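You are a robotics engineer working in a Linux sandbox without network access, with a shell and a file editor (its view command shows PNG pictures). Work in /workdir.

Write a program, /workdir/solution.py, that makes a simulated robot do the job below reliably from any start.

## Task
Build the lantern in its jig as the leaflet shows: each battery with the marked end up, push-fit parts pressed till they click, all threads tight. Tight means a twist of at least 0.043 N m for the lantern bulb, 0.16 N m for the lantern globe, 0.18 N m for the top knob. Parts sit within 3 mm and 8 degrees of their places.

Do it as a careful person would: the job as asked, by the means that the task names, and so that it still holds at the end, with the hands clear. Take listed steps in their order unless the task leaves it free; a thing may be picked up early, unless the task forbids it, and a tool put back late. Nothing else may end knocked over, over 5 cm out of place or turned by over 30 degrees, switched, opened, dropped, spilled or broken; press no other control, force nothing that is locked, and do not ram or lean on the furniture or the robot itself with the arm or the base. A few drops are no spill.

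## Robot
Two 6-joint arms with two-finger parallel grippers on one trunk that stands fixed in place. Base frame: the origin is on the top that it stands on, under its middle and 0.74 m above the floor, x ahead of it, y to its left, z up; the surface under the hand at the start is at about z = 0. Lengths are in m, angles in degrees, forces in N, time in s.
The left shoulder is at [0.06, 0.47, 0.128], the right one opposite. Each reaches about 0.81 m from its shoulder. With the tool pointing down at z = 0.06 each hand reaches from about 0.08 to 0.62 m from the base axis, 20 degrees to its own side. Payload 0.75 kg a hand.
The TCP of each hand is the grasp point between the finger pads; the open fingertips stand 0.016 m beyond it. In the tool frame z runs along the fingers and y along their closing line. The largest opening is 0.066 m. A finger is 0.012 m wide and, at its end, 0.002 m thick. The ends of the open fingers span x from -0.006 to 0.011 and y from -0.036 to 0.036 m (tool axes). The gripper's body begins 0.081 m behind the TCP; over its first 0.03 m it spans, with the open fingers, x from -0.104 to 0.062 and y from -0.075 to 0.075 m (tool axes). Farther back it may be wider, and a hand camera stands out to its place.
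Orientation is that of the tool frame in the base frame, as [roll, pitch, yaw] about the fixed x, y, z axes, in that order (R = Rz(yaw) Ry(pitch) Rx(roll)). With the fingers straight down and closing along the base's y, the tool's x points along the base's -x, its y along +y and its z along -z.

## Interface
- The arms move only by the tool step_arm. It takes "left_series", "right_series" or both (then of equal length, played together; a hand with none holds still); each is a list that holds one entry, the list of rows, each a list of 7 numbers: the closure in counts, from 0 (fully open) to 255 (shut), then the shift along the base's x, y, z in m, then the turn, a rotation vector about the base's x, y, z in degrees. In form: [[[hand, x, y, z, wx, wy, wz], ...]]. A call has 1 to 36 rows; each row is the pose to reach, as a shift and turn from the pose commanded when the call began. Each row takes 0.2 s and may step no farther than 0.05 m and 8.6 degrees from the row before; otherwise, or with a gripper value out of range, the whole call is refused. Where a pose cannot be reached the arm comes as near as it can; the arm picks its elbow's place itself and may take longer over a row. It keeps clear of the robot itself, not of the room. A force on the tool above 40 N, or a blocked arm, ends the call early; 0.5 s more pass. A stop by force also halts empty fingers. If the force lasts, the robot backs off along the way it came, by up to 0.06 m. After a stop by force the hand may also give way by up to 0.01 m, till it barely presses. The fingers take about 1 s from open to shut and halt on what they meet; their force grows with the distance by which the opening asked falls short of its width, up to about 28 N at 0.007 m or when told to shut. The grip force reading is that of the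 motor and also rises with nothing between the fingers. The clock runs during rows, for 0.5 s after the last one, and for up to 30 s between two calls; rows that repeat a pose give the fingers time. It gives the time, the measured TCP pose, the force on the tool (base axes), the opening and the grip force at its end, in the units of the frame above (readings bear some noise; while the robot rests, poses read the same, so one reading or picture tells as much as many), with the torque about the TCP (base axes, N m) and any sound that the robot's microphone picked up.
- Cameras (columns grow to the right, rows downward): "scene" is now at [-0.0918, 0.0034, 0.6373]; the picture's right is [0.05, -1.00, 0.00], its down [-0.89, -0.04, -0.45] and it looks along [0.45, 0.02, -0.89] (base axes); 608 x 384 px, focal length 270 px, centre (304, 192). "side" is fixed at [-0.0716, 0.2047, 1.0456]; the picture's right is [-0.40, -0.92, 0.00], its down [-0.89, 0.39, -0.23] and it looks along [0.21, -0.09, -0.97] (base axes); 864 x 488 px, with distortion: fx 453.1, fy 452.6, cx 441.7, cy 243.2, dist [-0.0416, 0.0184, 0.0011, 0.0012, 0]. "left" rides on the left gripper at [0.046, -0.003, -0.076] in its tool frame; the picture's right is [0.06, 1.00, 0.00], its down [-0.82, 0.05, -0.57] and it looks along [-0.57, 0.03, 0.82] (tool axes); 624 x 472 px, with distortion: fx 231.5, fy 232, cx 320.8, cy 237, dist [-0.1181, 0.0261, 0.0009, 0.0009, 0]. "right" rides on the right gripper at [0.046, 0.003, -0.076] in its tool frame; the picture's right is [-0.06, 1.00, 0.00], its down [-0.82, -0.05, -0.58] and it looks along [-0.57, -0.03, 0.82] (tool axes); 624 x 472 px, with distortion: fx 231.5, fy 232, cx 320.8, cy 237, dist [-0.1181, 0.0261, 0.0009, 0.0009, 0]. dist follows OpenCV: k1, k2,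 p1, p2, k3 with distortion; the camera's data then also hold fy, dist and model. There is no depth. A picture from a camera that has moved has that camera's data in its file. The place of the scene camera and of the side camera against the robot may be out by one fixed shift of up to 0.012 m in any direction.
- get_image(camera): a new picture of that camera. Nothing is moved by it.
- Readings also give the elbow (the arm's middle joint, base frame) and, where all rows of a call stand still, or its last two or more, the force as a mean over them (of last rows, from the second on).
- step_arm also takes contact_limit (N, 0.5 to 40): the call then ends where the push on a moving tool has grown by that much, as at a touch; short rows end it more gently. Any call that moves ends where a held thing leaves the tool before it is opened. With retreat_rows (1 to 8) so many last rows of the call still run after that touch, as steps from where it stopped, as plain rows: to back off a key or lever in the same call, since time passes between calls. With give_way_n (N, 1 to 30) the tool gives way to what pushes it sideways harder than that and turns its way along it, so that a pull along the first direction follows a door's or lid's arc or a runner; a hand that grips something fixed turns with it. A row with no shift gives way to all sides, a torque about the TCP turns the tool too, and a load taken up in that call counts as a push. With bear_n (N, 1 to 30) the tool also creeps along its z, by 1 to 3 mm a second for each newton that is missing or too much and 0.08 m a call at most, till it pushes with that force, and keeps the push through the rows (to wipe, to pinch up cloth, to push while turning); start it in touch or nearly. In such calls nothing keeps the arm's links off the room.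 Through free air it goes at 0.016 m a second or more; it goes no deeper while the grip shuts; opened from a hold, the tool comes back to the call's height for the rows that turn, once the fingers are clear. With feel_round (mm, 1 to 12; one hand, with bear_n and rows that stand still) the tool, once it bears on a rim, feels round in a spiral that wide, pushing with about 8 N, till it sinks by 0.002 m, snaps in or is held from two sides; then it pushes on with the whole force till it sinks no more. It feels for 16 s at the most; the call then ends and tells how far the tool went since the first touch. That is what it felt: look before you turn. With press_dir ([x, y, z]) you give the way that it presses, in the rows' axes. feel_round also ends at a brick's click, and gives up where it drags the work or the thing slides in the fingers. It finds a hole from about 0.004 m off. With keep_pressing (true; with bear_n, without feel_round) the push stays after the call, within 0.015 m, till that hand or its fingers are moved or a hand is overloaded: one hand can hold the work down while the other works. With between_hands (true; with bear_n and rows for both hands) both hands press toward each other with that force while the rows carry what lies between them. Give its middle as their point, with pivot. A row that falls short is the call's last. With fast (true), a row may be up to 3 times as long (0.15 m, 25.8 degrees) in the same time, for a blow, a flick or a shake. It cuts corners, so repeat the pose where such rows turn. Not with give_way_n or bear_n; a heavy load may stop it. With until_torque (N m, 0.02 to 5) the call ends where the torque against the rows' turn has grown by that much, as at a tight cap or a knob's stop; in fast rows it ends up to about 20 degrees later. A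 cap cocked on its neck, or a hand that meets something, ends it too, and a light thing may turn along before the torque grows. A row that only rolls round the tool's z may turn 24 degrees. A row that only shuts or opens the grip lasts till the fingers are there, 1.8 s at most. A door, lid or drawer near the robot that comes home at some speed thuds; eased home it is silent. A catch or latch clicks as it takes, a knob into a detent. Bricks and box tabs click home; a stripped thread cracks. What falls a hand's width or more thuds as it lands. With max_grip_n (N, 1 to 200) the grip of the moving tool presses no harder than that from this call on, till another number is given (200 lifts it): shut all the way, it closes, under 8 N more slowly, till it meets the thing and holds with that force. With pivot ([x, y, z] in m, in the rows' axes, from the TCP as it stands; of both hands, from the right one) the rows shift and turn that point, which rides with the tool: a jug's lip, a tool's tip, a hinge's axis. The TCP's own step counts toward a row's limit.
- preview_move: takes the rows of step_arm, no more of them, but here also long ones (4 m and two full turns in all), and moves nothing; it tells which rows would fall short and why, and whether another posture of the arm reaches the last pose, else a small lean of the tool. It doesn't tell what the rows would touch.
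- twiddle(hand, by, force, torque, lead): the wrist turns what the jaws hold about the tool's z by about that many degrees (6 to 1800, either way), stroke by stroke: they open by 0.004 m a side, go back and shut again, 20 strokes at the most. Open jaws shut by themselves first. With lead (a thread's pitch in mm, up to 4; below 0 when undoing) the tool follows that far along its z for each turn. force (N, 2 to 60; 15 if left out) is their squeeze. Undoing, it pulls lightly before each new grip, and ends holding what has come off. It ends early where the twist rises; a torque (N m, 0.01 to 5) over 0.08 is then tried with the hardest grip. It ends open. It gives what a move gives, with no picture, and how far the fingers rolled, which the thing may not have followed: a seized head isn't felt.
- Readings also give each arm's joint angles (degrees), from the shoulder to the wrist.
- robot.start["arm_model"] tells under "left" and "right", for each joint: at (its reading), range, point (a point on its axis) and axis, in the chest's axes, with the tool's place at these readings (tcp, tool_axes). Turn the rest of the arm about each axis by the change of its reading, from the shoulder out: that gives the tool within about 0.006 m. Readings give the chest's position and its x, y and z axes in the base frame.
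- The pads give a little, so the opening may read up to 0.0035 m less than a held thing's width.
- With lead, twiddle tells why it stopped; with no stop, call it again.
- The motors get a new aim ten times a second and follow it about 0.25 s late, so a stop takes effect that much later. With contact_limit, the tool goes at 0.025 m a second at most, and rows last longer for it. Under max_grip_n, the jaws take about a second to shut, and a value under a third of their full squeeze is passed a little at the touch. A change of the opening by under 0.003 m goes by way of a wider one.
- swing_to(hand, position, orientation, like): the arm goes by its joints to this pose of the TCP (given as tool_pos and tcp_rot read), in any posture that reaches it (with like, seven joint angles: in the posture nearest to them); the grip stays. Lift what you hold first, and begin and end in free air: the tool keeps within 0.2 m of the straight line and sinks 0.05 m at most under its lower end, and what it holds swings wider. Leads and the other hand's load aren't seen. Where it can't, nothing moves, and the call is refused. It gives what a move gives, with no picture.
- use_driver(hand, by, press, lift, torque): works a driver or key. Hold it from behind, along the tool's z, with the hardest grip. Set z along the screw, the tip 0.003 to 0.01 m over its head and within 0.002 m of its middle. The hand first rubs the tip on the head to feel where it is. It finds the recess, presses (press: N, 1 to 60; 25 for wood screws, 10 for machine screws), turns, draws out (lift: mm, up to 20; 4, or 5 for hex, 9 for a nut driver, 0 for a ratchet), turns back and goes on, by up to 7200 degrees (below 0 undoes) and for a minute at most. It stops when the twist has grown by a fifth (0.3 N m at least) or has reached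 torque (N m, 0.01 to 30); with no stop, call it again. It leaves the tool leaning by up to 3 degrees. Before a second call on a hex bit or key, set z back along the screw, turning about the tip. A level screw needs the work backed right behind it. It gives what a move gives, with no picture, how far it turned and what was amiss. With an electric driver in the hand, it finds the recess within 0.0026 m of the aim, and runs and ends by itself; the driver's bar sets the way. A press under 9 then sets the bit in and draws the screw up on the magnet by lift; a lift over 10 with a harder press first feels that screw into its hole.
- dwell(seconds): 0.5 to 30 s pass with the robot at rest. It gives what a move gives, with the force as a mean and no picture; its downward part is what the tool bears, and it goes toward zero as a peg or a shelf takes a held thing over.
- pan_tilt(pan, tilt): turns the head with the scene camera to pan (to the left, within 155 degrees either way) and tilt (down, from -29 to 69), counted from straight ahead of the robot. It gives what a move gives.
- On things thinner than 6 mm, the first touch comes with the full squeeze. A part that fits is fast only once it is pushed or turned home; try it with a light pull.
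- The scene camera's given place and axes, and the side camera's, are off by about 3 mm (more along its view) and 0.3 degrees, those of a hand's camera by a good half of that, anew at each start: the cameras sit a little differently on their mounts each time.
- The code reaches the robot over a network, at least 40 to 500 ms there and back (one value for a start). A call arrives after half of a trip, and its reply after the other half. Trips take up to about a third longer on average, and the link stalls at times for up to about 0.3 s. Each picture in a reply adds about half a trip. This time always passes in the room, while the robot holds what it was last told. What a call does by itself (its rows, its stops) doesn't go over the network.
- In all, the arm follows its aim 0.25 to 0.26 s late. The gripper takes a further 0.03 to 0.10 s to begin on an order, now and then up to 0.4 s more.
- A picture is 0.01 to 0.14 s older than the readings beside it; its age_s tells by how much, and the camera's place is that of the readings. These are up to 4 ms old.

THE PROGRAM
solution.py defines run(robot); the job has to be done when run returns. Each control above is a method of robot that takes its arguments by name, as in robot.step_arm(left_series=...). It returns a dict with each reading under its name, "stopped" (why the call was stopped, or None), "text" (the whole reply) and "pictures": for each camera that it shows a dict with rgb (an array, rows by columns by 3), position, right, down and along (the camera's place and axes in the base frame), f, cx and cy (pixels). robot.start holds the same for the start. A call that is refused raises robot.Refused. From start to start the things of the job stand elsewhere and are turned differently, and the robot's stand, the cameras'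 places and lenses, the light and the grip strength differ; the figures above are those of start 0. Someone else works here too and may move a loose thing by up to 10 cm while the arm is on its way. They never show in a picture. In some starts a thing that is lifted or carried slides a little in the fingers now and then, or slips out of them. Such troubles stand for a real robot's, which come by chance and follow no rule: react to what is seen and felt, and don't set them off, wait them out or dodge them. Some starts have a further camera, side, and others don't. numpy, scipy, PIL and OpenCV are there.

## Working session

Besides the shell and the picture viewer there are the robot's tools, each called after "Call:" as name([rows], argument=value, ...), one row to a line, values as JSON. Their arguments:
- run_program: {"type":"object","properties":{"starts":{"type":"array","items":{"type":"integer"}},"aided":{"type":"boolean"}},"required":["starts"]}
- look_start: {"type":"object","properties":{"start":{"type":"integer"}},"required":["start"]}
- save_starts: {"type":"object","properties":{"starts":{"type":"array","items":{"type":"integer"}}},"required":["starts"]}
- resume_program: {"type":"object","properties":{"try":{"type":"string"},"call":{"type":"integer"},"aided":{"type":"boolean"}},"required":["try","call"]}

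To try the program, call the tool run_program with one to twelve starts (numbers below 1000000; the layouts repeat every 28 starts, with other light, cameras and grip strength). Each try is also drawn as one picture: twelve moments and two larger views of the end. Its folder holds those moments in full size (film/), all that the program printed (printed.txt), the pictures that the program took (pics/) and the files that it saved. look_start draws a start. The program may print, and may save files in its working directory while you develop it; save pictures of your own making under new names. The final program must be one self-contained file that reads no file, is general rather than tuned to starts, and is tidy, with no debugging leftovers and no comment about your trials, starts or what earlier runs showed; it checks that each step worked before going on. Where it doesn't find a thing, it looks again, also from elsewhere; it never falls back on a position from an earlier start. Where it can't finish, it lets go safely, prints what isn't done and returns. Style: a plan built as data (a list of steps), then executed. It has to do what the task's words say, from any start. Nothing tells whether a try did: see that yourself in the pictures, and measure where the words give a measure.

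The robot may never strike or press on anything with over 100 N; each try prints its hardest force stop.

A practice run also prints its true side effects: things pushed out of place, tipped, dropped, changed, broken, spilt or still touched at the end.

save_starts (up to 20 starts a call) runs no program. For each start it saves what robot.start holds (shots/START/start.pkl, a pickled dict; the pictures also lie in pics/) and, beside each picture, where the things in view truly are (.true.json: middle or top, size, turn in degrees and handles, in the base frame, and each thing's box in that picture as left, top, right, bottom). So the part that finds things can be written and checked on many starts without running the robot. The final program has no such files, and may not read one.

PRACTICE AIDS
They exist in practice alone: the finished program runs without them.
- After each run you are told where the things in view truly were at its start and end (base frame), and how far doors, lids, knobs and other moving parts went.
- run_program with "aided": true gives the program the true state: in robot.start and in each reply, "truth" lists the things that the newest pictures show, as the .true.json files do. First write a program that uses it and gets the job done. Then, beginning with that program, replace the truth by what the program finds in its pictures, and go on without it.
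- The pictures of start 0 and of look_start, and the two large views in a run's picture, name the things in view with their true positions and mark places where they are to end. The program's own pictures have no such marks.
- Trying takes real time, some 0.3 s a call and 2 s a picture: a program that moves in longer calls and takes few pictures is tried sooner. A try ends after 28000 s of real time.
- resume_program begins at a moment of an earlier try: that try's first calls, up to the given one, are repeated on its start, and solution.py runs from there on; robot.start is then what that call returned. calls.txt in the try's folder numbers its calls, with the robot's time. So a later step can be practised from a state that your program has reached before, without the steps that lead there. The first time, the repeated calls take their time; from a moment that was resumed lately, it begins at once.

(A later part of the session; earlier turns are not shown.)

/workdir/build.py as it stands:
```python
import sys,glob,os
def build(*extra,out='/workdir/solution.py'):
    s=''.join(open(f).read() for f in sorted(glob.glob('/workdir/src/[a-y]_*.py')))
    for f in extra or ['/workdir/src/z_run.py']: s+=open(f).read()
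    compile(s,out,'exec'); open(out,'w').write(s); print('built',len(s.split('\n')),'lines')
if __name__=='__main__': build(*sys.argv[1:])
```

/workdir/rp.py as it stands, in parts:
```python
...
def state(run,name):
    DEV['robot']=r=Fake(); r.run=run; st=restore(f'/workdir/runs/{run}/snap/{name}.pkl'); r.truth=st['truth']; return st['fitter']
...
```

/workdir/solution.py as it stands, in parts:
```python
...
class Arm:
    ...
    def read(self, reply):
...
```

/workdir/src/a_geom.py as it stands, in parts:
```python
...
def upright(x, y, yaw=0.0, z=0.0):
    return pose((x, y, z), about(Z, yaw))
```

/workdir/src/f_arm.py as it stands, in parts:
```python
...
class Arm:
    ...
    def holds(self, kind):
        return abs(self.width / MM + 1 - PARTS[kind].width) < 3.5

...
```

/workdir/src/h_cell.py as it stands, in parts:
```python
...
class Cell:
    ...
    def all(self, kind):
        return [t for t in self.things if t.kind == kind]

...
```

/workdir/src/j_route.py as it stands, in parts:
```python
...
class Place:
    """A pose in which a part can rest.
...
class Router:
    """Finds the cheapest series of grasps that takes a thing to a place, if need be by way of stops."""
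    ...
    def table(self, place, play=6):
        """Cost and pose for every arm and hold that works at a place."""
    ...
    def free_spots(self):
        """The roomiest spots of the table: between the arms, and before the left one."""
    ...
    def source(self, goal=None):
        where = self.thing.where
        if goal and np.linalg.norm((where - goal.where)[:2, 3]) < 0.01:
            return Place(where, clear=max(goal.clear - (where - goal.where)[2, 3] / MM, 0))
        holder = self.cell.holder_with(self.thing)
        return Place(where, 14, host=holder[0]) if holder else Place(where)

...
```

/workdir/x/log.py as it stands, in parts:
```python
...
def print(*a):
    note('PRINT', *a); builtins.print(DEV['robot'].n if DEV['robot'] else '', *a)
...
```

Call:
run_program(starts=[3385,39])

```text
start 3385: the program ran to its end; ended at 134 s after 56 calls; force stops 0; side effects: none; picture: runs/053_start3385/film.png
truly, at the start (base frame, m): large battery middle [0.185, 0.105, 0.031], turned -83.0 degrees; large battery middle [0.181, 0.345, 0.031], turned -31.0 degrees; large battery middle [0.224, 0.204, 0.031], turned 20.0 degrees; large battery middle [0.551, 0.469, 0.031], turned 119.0 degrees; contact disc middle [0.281, 0.392, 0.008], turned -97.0 degrees; reflector cone middle [0.102, 0.116, 0.014], turned -124.0 degrees; diffuser tube middle [0.423, -0.221, 0.024], turned 16.0 degrees; globe gasket middle [0.227, -0.19, 0.004], turned -130.0 degrees; lantern hood middle [0.407, 0.506, 0.009], turned -173.0 degrees; sealing washer middle [0.334, -0.15, 0.004], turned 168.0 degrees; battery cover middle [0.431, 0.338, 0.045], turned -79.0 degrees; switch button middle [0.493, 0.18, 0.008], turned -18.0 degrees; lantern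 bulb middle [0.224, -0.103, 0.019], turned 92.0 degrees; lantern globe middle [0.276, -0.005, 0.062], turned 126.0 degrees; guard bar middle [0.415, -0.01, 0.058], turned -90.0 degrees; guard bar middle [0.415, -0.055, 0.058], turned -90.0 degrees
truly, at the end (base frame, m): large battery middle [0.185, 0.105, 0.031], turned -83.0 degrees; large battery middle [0.181, 0.345, 0.031], turned -31.0 degrees; large battery middle [0.224, 0.204, 0.031], turned 20.0 degrees; large battery middle [0.551, 0.469, 0.031], turned 119.0 degrees; contact disc middle [0.281, 0.392, 0.008], turned -97.0 degrees; reflector cone middle [0.102, 0.116, 0.014], turned -124.0 degrees; diffuser tube middle [0.423, -0.221, 0.024], turned 16.0 degrees; globe gasket middle [0.227, -0.19, 0.004], turned -130.0 degrees; lantern hood middle [0.407, 0.506, 0.009], turned -173.0 degrees; sealing washer middle [0.334, -0.15, 0.004], turned 168.0 degrees; battery cover middle [0.431, 0.338, 0.045], turned -79.0 degrees; switch button middle [0.493, 0.18, 0.008], turned -18.0 degrees; lantern bulb middle [0.224, -0.103, 0.019], turned 92.0 degrees; lantern globe middle [0.276, -0.005, 0.062], turned 126.0 degrees; guard bar middle [0.415, -0.01, 0.058], turned -90.0 degrees; guard bar middle [0.415, -0.055, 0.058], turned -90.0 degrees
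56 no way

start 39: the program ran to its end; ended at 134 s after 56 calls; force stops 0; side effects: none; picture: runs/053_start39/film.png
truly, at the start (base frame, m): large battery middle [0.171, 0.258, 0.031], turned -104.0 degrees; large battery middle [0.213, 0.336, 0.031], turned 47.0 degrees; large battery middle [0.484, 0.08, 0.031], turned -4.0 degrees; large battery middle [0.178, 0.531, 0.031], turned 73.0 degrees; contact disc middle [0.328, 0.445, 0.008], turned -102.0 degrees; reflector cone middle [0.24, 0.195, 0.014], turned -115.0 degrees; diffuser tube middle [0.292, 0.035, 0.024], turned 85.0 degrees; globe gasket middle [0.534, -0.168, 0.004], turned -33.0 degrees; lantern hood middle [0.564, 0.479, 0.009], turned 49.0 degrees; sealing washer middle [0.243, -0.082, 0.004], turned -69.0 degrees; battery cover middle [0.424, 0.303, 0.045], turned -95.0 degrees; switch button middle [0.268, 0.281, 0.008], turned -175.0 degrees; lantern bulb middle [0.168, -0.099, 0.019], turned -139.0 degrees; lantern globe middle [0.181, 0.076, 0.062], turned -136.0 degrees; guard bar middle [0.394, 0.016, 0.058], turned -79.0 degrees; guard bar middle [0.403, -0.029, 0.058], turned -79.0 degrees
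truly, at the end (base frame, m): large battery middle [0.171, 0.258, 0.031], turned -104.0 degrees; large battery middle [0.213, 0.336, 0.031], turned 47.0 degrees; large battery middle [0.484, 0.08, 0.031], turned -4.0 degrees; large battery middle [0.178, 0.531, 0.031], turned 73.0 degrees; contact disc middle [0.328, 0.445, 0.008], turned -102.0 degrees; reflector cone middle [0.24, 0.195, 0.014], turned -115.0 degrees; diffuser tube middle [0.292, 0.035, 0.024], turned 85.0 degrees; globe gasket middle [0.534, -0.168, 0.004], turned -33.0 degrees; lantern hood middle [0.564, 0.479, 0.009], turned 49.0 degrees; sealing washer middle [0.243, -0.082, 0.004], turned -69.0 degrees; battery cover middle [0.424, 0.303, 0.045], turned -95.0 degrees; switch button middle [0.268, 0.281, 0.008], turned -175.0 degrees; lantern bulb middle [0.168, -0.099, 0.019], turned -139.0 degrees; lantern globe middle [0.181, 0.076, 0.062], turned -136.0 degrees; guard bar middle [0.394, 0.016, 0.058], turned -79.0 degrees; guard bar middle [0.403, -0.029, 0.058], turned -79.0 degrees
56 no way
```

```bash
cd /workdir && cat /tmp/hood.txt; cat > t_h2.py <<'E'
from rp import *
import glob
for d in sorted(glob.glob('runs/049_*'))+sorted(glob.glob('runs/047_*')):
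    F=state(d[5:],'step00'); c=F.cell; h=c.all('handle')[0]; R=Router(c,h)
    sh=lambda T:[(a.name[0],R.holds[n].lean,round(float(v[0]),1)) for (a,n),v in T.items() if a.name=='right']
    T=R.table(R.source()); sp=R.free_spots()
    print(d[5:],sh(T), [(np.round(s*1000),len(sh(R.table(Place(upright(*s,0)))))) for s in sp[:3]] if T else '')
E
timeout 100 python3 t_h2.py
```

```text
   0  sighted hood False [-0.3 -1.4  0.1][-0.1  0.1 -5.2] a0.07/178 [-12.4  -6.    0.1][-0.   0.1  0.6] a0.09/180
False
   0 best hood None 0.00 cpu 2
9
   0 best hood [353. 503.  -1.] t0 y171 0.70 cpu 9
9
   0 best hood [353. 504.  -1.] t0 y171 0.95 cpu 2
9
   0 best hood [353. 504.  -1.] t0 y171 0.95 cpu 2
9
   0 best hood [354. 504.  -1.] t0 y171 0.89 cpu 2
9
049_start1125 [('r', 0, 1.0), ('r', 15, 0.7), ('r', 30, 0.8), ('r', 45, 1.0), ('r', 52, 1.1), ('r', 60, 1.2), ('r', -15, 0.9), ('r', -38, 1.1), ('r', -45, 1.2)] [(array([190., 190.]), 6)]
049_start2243 [('r', 0, 0.5), ('r', 15, 0.7), ('r', 30, 0.8), ('r', -15, 0.9)] []
049_start2246 [('r', 0, 0.5), ('r', 15, 0.7), ('r', 30, 0.9), ('r', -15, 0.8)] [(array([ 120., -150.]), 9)]
049_start2247 [('r', 0, 0.5), ('r', 15, 0.7), ('r', 30, 0.9), ('r', 45, 1.1), ('r', -15, 0.9)] [(array([140.,  80.]), 8), (array([ 100., -140.]), 6)]
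049_start2248 [('r', 0, 0.5), ('r', 15, 0.7), ('r', 30, 0.8), ('r', 45, 1.0), ('r', 52, 1.1), ('r', 60, 1.2), ('r', -15, 0.9), ('r', -38, 1.1), ('r', -45, 1.2)] []
049_start2249 [('r', 0, 0.5), ('r', 15, 0.7), ('r', 30, 0.8), ('r', 45, 1.2), ('r', 52, 1.6), ('r', 60, 2.7), ('r', -15, 0.9), ('r', -38, 1.1), ('r', -45, 1.2)] [(array([120., 110.]), 3), (array([100., 150.]), 2), (array([150., 150.]), 4)]
049_start2250 [('r', 0, 0.9), ('r', 15, 0.7), ('r', 30, 0.8), ('r', -15, 0.9), ('r', -38, 1.4)] [(array([180., -60.]), 9), (array([140., -70.]), 9), (array([ 130., -110.]), 9)]
049_start2251 [('r', 30, 0.8)] []
049_start2253 [('r', 0, 0.6), ('r', 15, 0.7), ('r', 30, 0.9), ('r', 45, 1.0), ('r', 52, 1.1), ('r', 60, 1.2), ('r', -15, 0.9), ('r', -38, 1.1), ('r', -45, 1.1)] [(array([ 120., -110.]), 7), (array([ 100., -150.]), 6), (array([100., 200.]), 3)]
049_start2264 [('r', 15, 1.0), ('r', 30, 0.8), ('r', -15, 0.9)] [(array([ 110., -110.]), 4), (array([ 120., -150.]), 9)]
049_start2266 [('r', 0, 0.6), ('r', 15, 0.7), ('r', 30, 0.8), ('r', 45, 1.0), ('r', 52, 1.1), ('r', 60, 1.3), ('r', -15, 0.9), ('r', -38, 1.1), ('r', -45, 1.2)] [(array([120., 100.]), 2)]
049_start2267 [('r', 0, 0.9), ('r', 15, 0.7), ('r', 30, 0.8), ('r', -15, 0.9)] []
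047_start28 [('r', 0, 0.5), ('r', 15, 0.7), ('r', 30, 0.8), ('r', 45, 1.1), ('r', 52, 1.2), ('r', 60, 1.3), ('r', -15, 0.8), ('r', -38, 1.1), ('r', -45, 1.2)] []
047_start30 [('r', 15, 1.1), ('r', 30, 0.8), ('r', 45, 1.0), ('r', 52, 1.1), ('r', 60, 1.3), ('r', -15, 1.3), ('r', -38, 1.1), ('r', -45, 1.2)] []
047_start44 [('r', 0, 0.5), ('r', 15, 0.7), ('r', 30, 0.8), ('r', 45, 2.3), ('r', -15, 0.9), ('r', -38, 1.2), ('r', -45, 2.2)] [(array([100., 130.]), 1)]
047_start45 [('r', 15, 0.6), ('r', 30, 0.8), ('r', -15, 0.9)] []
047_start46 [('r', 15, 0.7), ('r', 30, 0.8), ('r', -15, 0.9)] []
047_start47 [('r', 15, 1.1), ('r', 30, 0.8), ('r', 45, 1.0), ('r', 52, 1.1), ('r', 60, 1.2), ('r', -15, 1.3), ('r', -38, 1.1), ('r', -45, 1.2)] []
047_start49 [('r', 0, 0.5), ('r', 15, 0.7), ('r', 30, 0.8), ('r', 45, 1.0), ('r', 52, 1.1), ('r', 60, 1.3), ('r', -15, 0.9), ('r', -38, 1.1), ('r', -45, 1.2)] [(array([150., -50.]), 9), (array([170., 220.]), 1), (array([180., 180.]), 6)]
047_start59 [('r', 0, 0.5), ('r', 15, 0.7), ('r', 30, 0.8), ('r', -15, 0.9)] []
047_start69 [('r', 0, 0.6), ('r', 15, 0.7), ('r', 30, 0.9), ('r', 45, 1.0), ('r', 52, 1.1), ('r', 60, 1.2), ('r', -15, 0.9), ('r', -38, 1.1), ('r', -45, 1.1)] [(array([ 120., -110.]), 7), (array([ 100., -150.]), 6), (array([100., 200.]), 3)]
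```

```bash
cd /workdir && python3 build.py && cp solution.py final_v3.py && wc solution.py && awk '{ if (length($0)>127) print FILENAME": "FNR }' solution.py; python3 -c "import ast;ast.parse(open('solution.py').read())"; python3 -m pyflakes solution.py 2>/dev/null | head; ls runs | tail -30
```

```text
built 2516 lines
  2515  15318 126087 solution.py
048_start1143
048_start1145
049_start1125
049_start2243
049_start2246
049_start2247
049_start2248
049_start2249
049_start2250
049_start2251
049_start2253
049_start2264
049_start2266
049_start2267
050_start3360
050_start3362
050_start3365
050_start3367
050_start3368
050_start3376
050_start3377
050_start3378
050_start3379
050_start3381
050_start3382
050_start3385
052_start3362
052_start3381
053_start3385
053_start39
```

```bash
cd /workdir; grep -n "open(\|np.load\|pickle\|truth\|imwrite" solution.py | head
```

```text
(no output)
```

Call:
run_program(starts=[4482,4484,4486,4489,4491,4492,4495,4500,4502,4505], aided=false)

```text
start 4482: the program ran to its end; ended at 1272 s after 882 calls; force stops 0; side effects: none; picture: runs/054_start4482/film.png
truly, at the start (base frame, m): large battery middle [0.253, -0.043, 0.031], turned -126.0 degrees; large battery middle [0.244, 0.324, 0.031], turned 152.0 degrees; large battery middle [0.471, 0.042, 0.031], turned -5.0 degrees; large battery middle [0.497, 0.392, 0.031], turned 76.0 degrees; contact disc middle [0.225, 0.452, 0.008], turned 5.0 degrees; reflector cone middle [0.483, -0.185, 0.014], turned -145.0 degrees; diffuser tube middle [0.307, -0.127, 0.024], turned -1.0 degrees; globe gasket middle [0.185, 0.217, 0.004], turned 59.0 degrees; lantern hood middle [0.368, 0.437, 0.009], turned -76.0 degrees; sealing washer middle [0.19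, -0.254, 0.004], turned 66.0 degrees; battery cover middle [0.358, 0.266, 0.045], turned -83.0 degrees; switch button middle [0.224, 0.044, 0.008], turned -9.0 degrees; lantern bulb middle [0.17, 0.149, 0.019], turned 68.0 degrees; lantern globe middle [0.093, -0.041, 0.062], turned 177.0 degrees; guard bar middle [0.398, -0.047, 0.058], turned -100.0 degrees; guard bar middle [0.39, -0.091, 0.058], turned -100.0 degrees
truly, at the end (base frame, m): large battery middle [0.322, 0.138, 0.041], turned -108.0 degrees; large battery middle [0.367, 0.092, 0.041], turned 138.0 degrees; large battery middle [0.368, 0.138, 0.041], turned 148.0 degrees; large battery middle [0.321, 0.092, 0.041], turned -136.0 degrees; contact disc middle [0.345, 0.115, 0.079], turned -95.0 degrees; reflector cone middle [0.345, 0.115, 0.107], turned -88.0 degrees; diffuser tube middle [0.345, 0.115, 0.144], turned 12.0 degrees; globe gasket middle [0.344, 0.114, 0.097], turned 89.0 degrees; lantern hood middle [0.345, 0.114, 0.198], turned -91.0 degrees; sealing washer middle [0.345, 0.114, 0.211], turned 102.0 degrees; battery cover middle [0.345, 0.115, 0.084], turned -91.0 degrees; switch button middle [0.302, 0.115, 0.101], turned -41.0 degrees; lantern bulb middle [0.345, 0.115, 0.135], turned -98.0 degrees; lantern globe middle [0.345, 0.115, 0.163], turned 140.0 degrees; guard bar middle [0.302, 0.072, 0.145], turned -90.0 degrees; guard bar middle [0.302, 0.158, 0.145], turned -95.0 degrees
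The lantern is built.

start 4484: the program ran to its end; ended at 1463 s after 893 calls; force stops 0; side effects: none; picture: runs/054_start4484/film.png
truly, at the start (base frame, m): large battery middle [0.195, 0.134, 0.031], turned -16.0 degrees; large battery middle [0.192, 0.229, 0.031], turned -29.0 degrees; large battery middle [0.323, 0.245, 0.031], turned -49.0 degrees; large battery middle [0.201, 0.302, 0.031], turned -66.0 degrees; contact disc middle [0.257, 0.452, 0.008], turned 26.0 degrees; reflector cone middle [0.49, 0.096, 0.014], turned 44.0 degrees; diffuser tube middle [0.43, -0.271, 0.024], turned 99.0 degrees; globe gasket middle [0.151, -0.031, 0.004], turned 143.0 degrees; lantern hood middle [0.432, 0.408, 0.009], turned 175.0 degrees; sealing washer middle [0.155, -0.153, 0.004], turned 136.0 degrees; battery cover middle [0.425, 0.261, 0.045], turned -88.0 degrees; switch button middle [0.58, -0.214, 0.008], turned 71.0 degrees; lantern bulb middle [0.234, -0.085, 0.009], turned 100.0 degrees; lantern globe middle [0.336, -0.073, 0.062], turned 54.0 degrees; guard bar middle [0.423, -0.065, 0.058], turned -89.0 degrees; guard bar middle [0.424, -0.11, 0.058], turned -89.0 degrees
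truly, at the end (base frame, m): large battery middle [0.368, 0.092, 0.041], turned 11.0 degrees; large battery middle [0.322, 0.138, 0.041], turned -9.0 degrees; large battery middle [0.322, 0.092, 0.041], turned 128.0 degrees; large battery middle [0.368, 0.138, 0.041], turned 0.0 degrees; contact disc middle [0.345, 0.116, 0.079], turned -73.0 degrees; reflector cone middle [0.345, 0.116, 0.107], turned 60.0 degrees; diffuser tube middle [0.344, 0.115, 0.144], turned 176.0 degrees; globe gasket middle [0.344, 0.116, 0.097], turned 170.0 degrees; lantern hood middle [0.345, 0.115, 0.198], turned 90.0 degrees; sealing washer middle [0.345, 0.115, 0.211], turned 176.0 degrees; battery cover middle [0.345, 0.115, 0.084], turned -90.0 degrees; switch button middle [0.302, 0.115, 0.101], turned -177.0 degrees; lantern bulb middle [0.345, 0.115, 0.135], turned 165.0 degrees; lantern globe middle [0.345, 0.116, 0.163], turned 105.0 degrees; guard bar middle [0.302, 0.072, 0.145], turned -91.0 degrees; guard bar middle [0.301, 0.158, 0.145], turned -75.0 degrees
The lantern is built.

start 4486: the program ran to its end; ended at 1462 s after 1093 calls; force stops 0; side effects: none; picture: runs/054_start4486/film.png
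truly, at the start (base frame, m): large battery middle [0.085, 0.062, 0.031], turned 26.0 degrees; large battery middle [0.141, 0.259, 0.031], turned -45.0 degrees; large battery middle [0.269, 0.269, 0.031], turned -133.0 degrees; large battery middle [0.193, 0.359, 0.031], turned 177.0 degrees; contact disc middle [0.326, 0.416, 0.008], turned -55.0 degrees; reflector cone middle [0.272, -0.045, 0.014], turned -76.0 degrees; diffuser tube middle [0.403, -0.033, 0.024], turned -7.0 degrees; globe gasket middle [0.164, 0.166, 0.004], turned 133.0 degrees; lantern hood middle [0.475, 0.42, 0.009], turned -7.0 degrees; sealing washer middle [0.336, -0.263, 0.004], turned -112.0 degrees; battery cover middle [0.406, 0.249, 0.045], turned -93.0 degrees; switch button middle [0.19, -0.043, 0.008], turned 98.0 degrees; lantern bulb middle [0.076, 0.116, 0.019], turned -126.0 degrees; lantern globe middle [0.415, -0.225, 0.062], turned 81.0 degrees; guard bar middle [0.341, -0.06, 0.058], turned -89.0 degrees; guard bar middle [0.342, -0.105, 0.058], turned -89.0 degrees
truly, at the end (base frame, m): large battery middle [0.318, 0.138, 0.041], turned -11.0 degrees; large battery middle [0.273, 0.138, 0.041], turned -31.0 degrees; large battery middle [0.318, 0.093, 0.041], turned -141.0 degrees; large battery middle [0.273, 0.093, 0.041], turned -29.0 degrees; contact disc middle [0.296, 0.115, 0.079], turned -150.0 degrees; reflector cone middle [0.295, 0.115, 0.107], turned -116.0 degrees; diffuser tube middle [0.295, 0.115, 0.144], turned 13.0 degrees; globe gasket middle [0.295, 0.116, 0.097], turned -93.0 degrees; lantern hood middle [0.296, 0.115, 0.198], turned -90.0 degrees; sealing washer middle [0.295, 0.115, 0.211], turned -27.0 degrees; battery cover middle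 [0.295, 0.115, 0.084], turned -90.0 degrees; switch button middle [0.252, 0.115, 0.101], turned 174.0 degrees; lantern bulb middle [0.295, 0.115, 0.135], turned 50.0 degrees; lantern globe middle [0.295, 0.115, 0.163], turned 156.0 degrees; guard bar middle [0.253, 0.072, 0.145], turned -105.0 degrees; guard bar middle [0.252, 0.158, 0.145], turned -91.0 degrees
handle: the handle meets something on its way down
handle: the handle meets something on its way down
The lantern is built.

start 4489: the program ran to its end; ended at 1366 s after 898 calls; force stops 0; side effects: none; picture: runs/054_start4489/film.png
truly, at the start (base frame, m): large battery middle [0.207, -0.043, 0.031], turned 129.0 degrees; large battery middle [0.045, 0.286, 0.031], turned 122.0 degrees; large battery middle [0.307, 0.318, 0.031], turned 147.0 degrees; large battery middle [0.585, 0.452, 0.031], turned -121.0 degrees; contact disc middle [0.212, 0.392, 0.008], turned 16.0 degrees; reflector cone middle [0.127, 0.264, 0.014], turned -131.0 degrees; diffuser tube middle [0.243, 0.07, 0.024], turned -80.0 degrees; globe gasket middle [0.513, -0.22, 0.004], turned -154.0 degrees; lantern hood middle [0.422, 0.418, 0.009], turned -25.0 degrees; sealing washer middle [0.461, 0.031, 0.004], turned 174.0 degrees; battery cover middle [0.443, 0.267, 0.045], turned -85.0 degrees; switch button middle [0.231, -0.123, 0.008], turned 60.0 degrees; lantern bulb middle [0.513, -0.294, 0.019], turned 42.0 degrees; lantern globe middle [0.146, -0.123, 0.062], turned -132.0 degrees; guard bar middle [0.403, -0.036, 0.058], turned -90.0 degrees; guard bar middle [0.403, -0.081, 0.058], turned -90.0 degrees
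truly, at the end (base frame, m): large battery middle [0.367, 0.138, 0.041], turned -100.0 degrees; large battery middle [0.322, 0.138, 0.041], turned 164.0 degrees; large battery middle [0.322, 0.092, 0.041], turned 105.0 degrees; large battery middle [0.368, 0.092, 0.041], turned -179.0 degrees; contact disc middle [0.345, 0.115, 0.079], turned -56.0 degrees; reflector cone middle [0.345, 0.115, 0.107], turned -118.0 degrees; diffuser tube middle [0.345, 0.114, 0.144], turned -90.0 degrees; globe gasket middle [0.344, 0.115, 0.097], turned -64.0 degrees; lantern hood middle [0.345, 0.114, 0.198], turned -90.0 degrees; sealing washer middle [0.345, 0.115, 0.211], turned -170.0 degrees; battery cover middle [0.345, 0.115, 0.084], turned -90.0 degrees; switch button middle [0.302, 0.115, 0.101], turned 166.0 degrees; lantern bulb middle [0.345, 0.115, 0.135], turned -138.0 degrees; lantern globe middle [0.345, 0.115, 0.163], turned -116.0 degrees; guard bar middle [0.388, 0.072, 0.145], turned 165.0 degrees; guard bar middle [0.302, 0.158, 0.145], turned -91.0 degrees
The lantern is built.

start 4491: the program ran to its end; ended at 1479 s after 913 calls; force stops 0; side effects: none; picture: runs/054_start4491/film.png
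truly, at the start (base frame, m): large battery middle [0.171, 0.258, 0.031], turned -104.0 degrees; large battery middle [0.213, 0.336, 0.031], turned 47.0 degrees; large battery middle [0.484, 0.08, 0.031], turned -4.0 degrees; large battery middle [0.178, 0.531, 0.031], turned 73.0 degrees; contact disc middle [0.328, 0.445, 0.008], turned -102.0 degrees; reflector cone middle [0.24, 0.195, 0.014], turned -115.0 degrees; diffuser tube middle [0.292, 0.035, 0.024], turned 85.0 degrees; globe gasket middle [0.534, -0.168, 0.004], turned -33.0 degrees; lantern hood middle [0.564, 0.479, 0.009], turned 49.0 degrees; sealing washer middle [0.243, -0.082, 0.004], turned -69.0 degrees; battery cover middle [0.424, 0.303, 0.045], turned -95.0 degrees; switch button middle [0.268, 0.281, 0.008], turned -175.0 degrees; lantern bulb middle [0.168, -0.099, 0.019], turned -139.0 degrees; lantern globe middle [0.181, 0.076, 0.062], turned -136.0 degrees; guard bar middle [0.394, 0.016, 0.058], turned -79.0 degrees; guard bar middle [0.403, -0.029, 0.058], turned -79.0 degrees
truly, at the end (base frame, m): large battery middle [0.367, 0.142, 0.041], turned -90.0 degrees; large battery middle [0.322, 0.188, 0.041], turned 53.0 degrees; large battery middle [0.321, 0.142, 0.041], turned 47.0 degrees; large battery middle [0.367, 0.189, 0.041], turned -67.0 degrees; contact disc middle [0.344, 0.166, 0.079], turned 164.0 degrees; reflector cone middle [0.345, 0.165, 0.107], turned -118.0 degrees; diffuser tube middle [0.345, 0.165, 0.144], turned 101.0 degrees; globe gasket middle [0.345, 0.165, 0.097], turned 30.0 degrees; lantern hood middle [0.345, 0.165, 0.198], turned -90.0 degrees; sealing washer middle [0.345, 0.165, 0.211], turned -50.0 degrees; battery cover middle [0.345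, 0.165, 0.084], turned -90.0 degrees; switch button middle [0.302, 0.165, 0.101], turned -144.0 degrees; lantern bulb middle [0.345, 0.165, 0.135], turned 76.0 degrees; lantern globe middle [0.345, 0.165, 0.163], turned -101.0 degrees; guard bar middle [0.301, 0.208, 0.145], turned -60.0 degrees; guard bar middle [0.302, 0.122, 0.145], turned -75.0 degrees
cover: the cover is no longer between the fingers
cover: the left hand lost its hold
The lantern is built.

start 4492: the program ran to its end; ended at 1580 s after 853 calls; force stops 0; side effects: none; picture: runs/054_start4492/film.png
truly, at the start (base frame, m): large battery middle [0.199, 0.031, 0.031], turned -9.0 degrees; large battery middle [0.334, 0.373, 0.031], turned 64.0 degrees; large battery middle [0.28, 0.283, 0.031], turned -64.0 degrees; large battery middle [0.396, 0.455, 0.031], turned -78.0 degrees; contact disc middle [0.035, 0.203, 0.008], turned -87.0 degrees; reflector cone middle [0.136, 0.164, 0.014], turned 126.0 degrees; diffuser tube middle [0.48, -0.178, 0.024], turned 108.0 degrees; globe gasket middle [0.124, -0.031, 0.004], turned -3.0 degrees; lantern hood middle [0.553, 0.419, 0.009], turned -77.0 degrees; sealing washer middle [0.24, 0.218, 0.004], turned 160.0 degrees; battery cover middle [0.401, 0.278, 0.045], turned -180.0 degrees; switch button middle [0.156, 0.087, 0.008], turned 108.0 degrees; lantern bulb middle [0.203, 0.076, 0.019], turned -74.0 degrees; lantern globe middle [0.277, -0.149, 0.062], turned -106.0 degrees; guard bar middle [0.416, -0.038, 0.058], turned -96.0 degrees; guard bar middle [0.411, -0.083, 0.058], turned -96.0 degrees
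truly, at the end (base frame, m): large battery middle [0.322, 0.138, 0.041], turned 8.0 degrees; large battery middle [0.367, 0.092, 0.041], turned 29.0 degrees; large battery middle [0.368, 0.137, 0.041], turned -50.0 degrees; large battery middle [0.322, 0.091, 0.041], turned 11.0 degrees; contact disc middle [0.345, 0.115, 0.079], turned -99.0 degrees; reflector cone middle [0.345, 0.115, 0.107], turned 153.0 degrees; diffuser tube middle [0.345, 0.115, 0.144], turned 38.0 degrees; globe gasket middle [0.345, 0.115, 0.097], turned -16.0 degrees; lantern hood middle [0.345, 0.115, 0.198], turned -91.0 degrees; sealing washer middle [0.346, 0.115, 0.211], turned 120.0 degrees; battery cover middle [0.345, 0.115, 0.084], turned -90.0 degrees; switch button middle [0.302, 0.115, 0.101], turned -166.0 degrees; lantern bulb middle [0.345, 0.115, 0.135], turned 124.0 degrees; lantern globe middle [0.345, 0.115, 0.163], turned -62.0 degrees; guard bar middle [0.302, 0.158, 0.145], turned -94.0 degrees; guard bar middle [0.388, 0.072, 0.145], turned -135.0 degrees
battery: the left hand lost its hold
hood: the left hand lost its hold
The lantern is built.

start 4495: the program ran to its end; ended at 1263 s after 882 calls; force stops 0; side effects: none; picture: runs/054_start4495/film.png
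truly, at the start (base frame, m): large battery middle [0.333, 0.264, 0.031], turned 106.0 degrees; large battery middle [0.176, 0.334, 0.031], turned -134.0 degrees; large battery middle [0.489, 0.127, 0.031], turned 21.0 degrees; large battery middle [0.268, 0.336, 0.031], turned -171.0 degrees; contact disc middle [0.208, 0.205, 0.008], turned 73.0 degrees; reflector cone middle [0.176, 0.005, 0.014], turned -51.0 degrees; diffuser tube middle [0.219, 0.115, 0.024], turned -102.0 degrees; globe gasket middle [0.555, -0.211, 0.004], turned -152.0 degrees; lantern hood middle [0.467, 0.444, 0.009], turned 18.0 degrees; sealing washer middle [0.302, -0.273, 0.004], turned 50.0 degrees; battery cover middle [0.448, 0.286, 0.045], turned -79.0 degrees; switch button middle [0.35, 0.009, 0.008], turned -54.0 degrees; lantern bulb middle [0.145, -0.195, 0.019], turned -47.0 degrees; lantern globe middle [0.221, -0.101, 0.062], turned -49.0 degrees; guard bar middle [0.41, -0.07, 0.058], turned -85.0 degrees; guard bar middle [0.414, -0.115, 0.058], turned -85.0 degrees
truly, at the end (base frame, m): large battery middle [0.323, 0.139, 0.041], turned 82.0 degrees; large battery middle [0.368, 0.093, 0.041], turned -124.0 degrees; large battery middle [0.322, 0.093, 0.041], turned -43.0 degrees; large battery middle [0.368, 0.139, 0.041], turned 91.0 degrees; contact disc middle [0.345, 0.116, 0.079], turned 31.0 degrees; reflector cone middle [0.345, 0.115, 0.107], turned 10.0 degrees; diffuser tube middle [0.345, 0.116, 0.144], turned -89.0 degrees; globe gasket middle [0.345, 0.116, 0.097], turned -43.0 degrees; lantern hood middle [0.345, 0.115, 0.198], turned -90.0 degrees; sealing washer middle [0.345, 0.115, 0.211], turned -175.0 degrees; battery cover middle [0.345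, 0.115, 0.084], turned -90.0 degrees; switch button middle [0.302, 0.115, 0.101], turned -94.0 degrees; lantern bulb middle [0.345, 0.115, 0.135], turned 165.0 degrees; lantern globe middle [0.345, 0.115, 0.163], turned -8.0 degrees; guard bar middle [0.302, 0.158, 0.145], turned -75.0 degrees; guard bar middle [0.388, 0.073, 0.145], turned 0.0 degrees
The lantern is built.

start 4500: the program ran to its end; ended at 1348 s after 890 calls; force stops 0; side effects: none; picture: runs/054_start4500/film.png
truly, at the start (base frame, m): large battery middle [0.169, 0.214, 0.031], turned 138.0 degrees; large battery middle [0.147, 0.321, 0.031], turned 89.0 degrees; large battery middle [0.263, 0.221, 0.031], turned -13.0 degrees; large battery middle [0.294, 0.351, 0.031], turned -71.0 degrees; contact disc middle [0.198, 0.417, 0.008], turned -175.0 degrees; reflector cone middle [0.103, -0.068, 0.014], turned 150.0 degrees; diffuser tube middle [0.285, -0.151, 0.024], turned 78.0 degrees; globe gasket middle [0.409, 0.139, 0.004], turned 62.0 degrees; lantern hood middle [0.395, 0.425, 0.009], turned -90.0 degrees; sealing washer middle [0.09, -0.183, 0.004], turned 160.0 degrees; battery cover middle [0.403, 0.293, 0.045], turned -90.0 degrees; switch button middle [0.432, -0.004, 0.008], turned 43.0 degrees; lantern bulb middle [0.262, -0.01, 0.019], turned -32.0 degrees; lantern globe middle [0.327, -0.263, 0.062], turned 77.0 degrees; guard bar middle [0.359, -0.056, 0.058], turned -96.0 degrees; guard bar middle [0.354, -0.101, 0.058], turned -96.0 degrees
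truly, at the end (base frame, m): large battery middle [0.272, 0.138, 0.041], turned 142.0 degrees; large battery middle [0.271, 0.093, 0.041], turned 10.0 degrees; large battery middle [0.317, 0.092, 0.041], turned -24.0 degrees; large battery middle [0.318, 0.138, 0.041], turned -11.0 degrees; contact disc middle [0.294, 0.115, 0.079], turned 94.0 degrees; reflector cone middle [0.294, 0.116, 0.107], turned 150.0 degrees; diffuser tube middle [0.294, 0.115, 0.144], turned 79.0 degrees; globe gasket middle [0.294, 0.115, 0.097], turned -172.0 degrees; lantern hood middle [0.294, 0.115, 0.198], turned -90.0 degrees; sealing washer middle [0.294, 0.115, 0.211], turned -150.0 degrees; battery cover middle [0.295, 0.115, 0.084], turned -90.0 degrees; switch button middle [0.252, 0.115, 0.101], turned 123.0 degrees; lantern bulb middle [0.295, 0.115, 0.135], turned -162.0 degrees; lantern globe middle [0.295, 0.115, 0.163], turned 153.0 degrees; guard bar middle [0.252, 0.072, 0.145], turned -90.0 degrees; guard bar middle [0.252, 0.158, 0.145], turned -90.0 degrees
The lantern is built.

start 4502: the program ran to its end; ended at 1463 s after 879 calls; force stops 0; side effects: none; picture: runs/054_start4502/film.png
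truly, at the start (base frame, m): large battery middle [0.241, 0.127, 0.031], turned 172.0 degrees; large battery middle [0.199, 0.531, 0.031], turned 68.0 degrees; large battery middle [0.273, 0.442, 0.031], turned -64.0 degrees; large battery middle [0.346, 0.465, 0.031], turned -83.0 degrees; contact disc middle [0.061, 0.328, 0.008], turned 8.0 degrees; reflector cone middle [0.169, 0.149, 0.014], turned -80.0 degrees; diffuser tube middle [0.48, 0.233, 0.024], turned 152.0 degrees; globe gasket middle [0.225, 0.276, 0.004], turned 78.0 degrees; lantern hood middle [0.443, 0.521, 0.009], turned -95.0 degrees; sealing washer middle [0.12, -0.02, 0.004], turned -162.0 degrees; battery cover middle [0.397, 0.362, 0.045], turned -88.0 degrees; switch button middle [0.243, -0.003, 0.008], turned 65.0 degrees; lantern bulb middle [0.474, 0.182, 0.019], turned 15.0 degrees; lantern globe middle [0.592, -0.065, 0.062], turned 39.0 degrees; guard bar middle [0.398, 0.035, 0.058], turned -103.0 degrees; guard bar middle [0.388, -0.009, 0.058], turned -103.0 degrees
truly, at the end (base frame, m): large battery middle [0.368, 0.192, 0.041], turned -166.0 degrees; large battery middle [0.321, 0.192, 0.041], turned -78.0 degrees; large battery middle [0.322, 0.238, 0.041], turned -101.0 degrees; large battery middle [0.368, 0.239, 0.041], turned 176.0 degrees; contact disc middle [0.345, 0.216, 0.079], turned -3.0 degrees; reflector cone middle [0.344, 0.216, 0.107], turned -44.0 degrees; diffuser tube middle [0.344, 0.216, 0.144], turned 109.0 degrees; globe gasket middle [0.344, 0.216, 0.097], turned 34.0 degrees; lantern hood middle [0.345, 0.216, 0.198], turned 90.0 degrees; sealing washer middle [0.345, 0.216, 0.211], turned 179.0 degrees; battery cover middle [0.345,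 0.215, 0.084], turned -90.0 degrees; switch button middle [0.302, 0.215, 0.101], turned 136.0 degrees; lantern bulb middle [0.345, 0.215, 0.135], turned -150.0 degrees; lantern globe middle [0.344, 0.215, 0.163], turned 128.0 degrees; guard bar middle [0.302, 0.172, 0.145], turned -75.0 degrees; guard bar middle [0.301, 0.258, 0.145], turned -90.0 degrees
battery: the battery is no longer between the fingers
battery: the left hand lost its hold
battery: the battery is no longer between the fingers
battery: the right hand lost its hold
The lantern is built.

start 4505: the program ran to its end; ended at 1667 s after 946 calls; force stops 0; side effects: none; picture: runs/054_start4505/film.png
truly, at the start (base frame, m): large battery middle [0.185, 0.105, 0.031], turned -83.0 degrees; large battery middle [0.181, 0.345, 0.031], turned -31.0 degrees; large battery middle [0.224, 0.204, 0.031], turned 20.0 degrees; large battery middle [0.551, 0.469, 0.031], turned 119.0 degrees; contact disc middle [0.281, 0.392, 0.008], turned -97.0 degrees; reflector cone middle [0.102, 0.116, 0.014], turned -124.0 degrees; diffuser tube middle [0.423, -0.221, 0.024], turned 16.0 degrees; globe gasket middle [0.227, -0.19, 0.004], turned -130.0 degrees; lantern hood middle [0.407, 0.506, 0.009], turned -173.0 degrees; sealing washer middle [0.334, -0.15, 0.004], turned 168.0 degrees; battery cover middle [0.431, 0.338, 0.045], turned -79.0 degrees; switch button middle [0.493, 0.18, 0.008], turned -18.0 degrees; lantern bulb middle [0.224, -0.103, 0.019], turned 92.0 degrees; lantern globe middle [0.276, -0.005, 0.062], turned 126.0 degrees; guard bar middle [0.415, -0.01, 0.058], turned -90.0 degrees; guard bar middle [0.415, -0.055, 0.058], turned -90.0 degrees
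truly, at the end (base frame, m): large battery middle [0.368, 0.142, 0.041], turned -45.0 degrees; large battery middle [0.322, 0.142, 0.041], turned 160.0 degrees; large battery middle [0.322, 0.188, 0.041], turned 25.0 degrees; large battery middle [0.368, 0.188, 0.041], turned -29.0 degrees; contact disc middle [0.344, 0.166, 0.079], turned -66.0 degrees; reflector cone middle [0.344, 0.166, 0.107], turned -113.0 degrees; diffuser tube middle [0.344, 0.165, 0.144], turned 120.0 degrees; globe gasket middle [0.344, 0.165, 0.097], turned -82.0 degrees; lantern hood middle [0.345, 0.165, 0.198], turned 90.0 degrees; sealing washer middle [0.345, 0.166, 0.211], turned 178.0 degrees; battery cover middle [0.345, 0.165, 0.084], turned -90.0 degrees; switch button middle [0.302, 0.165, 0.101], turned 64.0 degrees; lantern bulb middle [0.345, 0.165, 0.135], turned -106.0 degrees; lantern globe middle [0.345, 0.165, 0.163], turned 157.0 degrees; guard bar middle [0.302, 0.122, 0.145], turned -105.0 degrees; guard bar middle [0.302, 0.208, 0.145], turned -78.0 degrees
The lantern is built.
```

```bash
cd /workdir; cat polar.py; python3 polar.py 054; ls runs/054_start4482 runs/054_start4482/film
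```

```text
import sys, glob, json, numpy as np, cv2
from PIL import Image, ImageDraw
runs=sorted(glob.glob('runs/%s_*'%sys.argv[1]))
tiles=[]
for r in runs:
    fs=sorted(glob.glob(r+'/pics/*_left.png')+glob.glob(r+'/pics/*_right.png'),key=lambda f:int(f.split('/')[-1].split('_')[0]))
    g=[]
    for f in fs:
        H=cv2.cvtColor(cv2.imread(f),cv2.COLOR_BGR2HSV); h=H[100:330,220:420]
        green=((h[...,0]>38)&(h[...,0]<85)&(h[...,1]>100)&(h[...,2]>50)).sum()
        yel=((H[...,0]>12)&(H[...,0]<34)&(H[...,1]>130)&(H[...,2]>90))
        g.append((green,yel[:260,150:480].sum()))
    g=np.array(g)
    k=[i for i in range(len(fs)) if g[i,0]>500 and i>38]
    if not k: print(r,'no disc',g[25:60].tolist()); continue
    j=k[0]-1
    while j>0 and not(g[j,1]>1500 and g[j,0]<300): j-=1
    tiles.append((r[-4:],fs[j]))
n=len(tiles); cols=4
S=Image.new('RGB',(400*cols,340*((n+cols-1)//cols)))
for i,(nm,f) in enumerate(tiles):
    im=Image.open(f).convert('RGB').crop((140,0,500,306)).resize((400,340),Image.LANCZOS)
    ImageDraw.Draw(im).text((3,3),nm+' '+f.split('/')[-1],fill='red'); S.paste(im,(400*(i%cols),340*(i//cols)))
S.save('v/a.png')
runs/054_start4482:
calls.txt
film
film.png
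pics
printed.txt
solution.py

runs/054_start4482/film:
00_0s.png
01_39s.png
02_84s.png
03_111s.png
04_198s.png
05_300s.png
06_436s.png
07_600s.png
08_821s.png
09_960s.png
10_1122s.png
11_1272s.png
```

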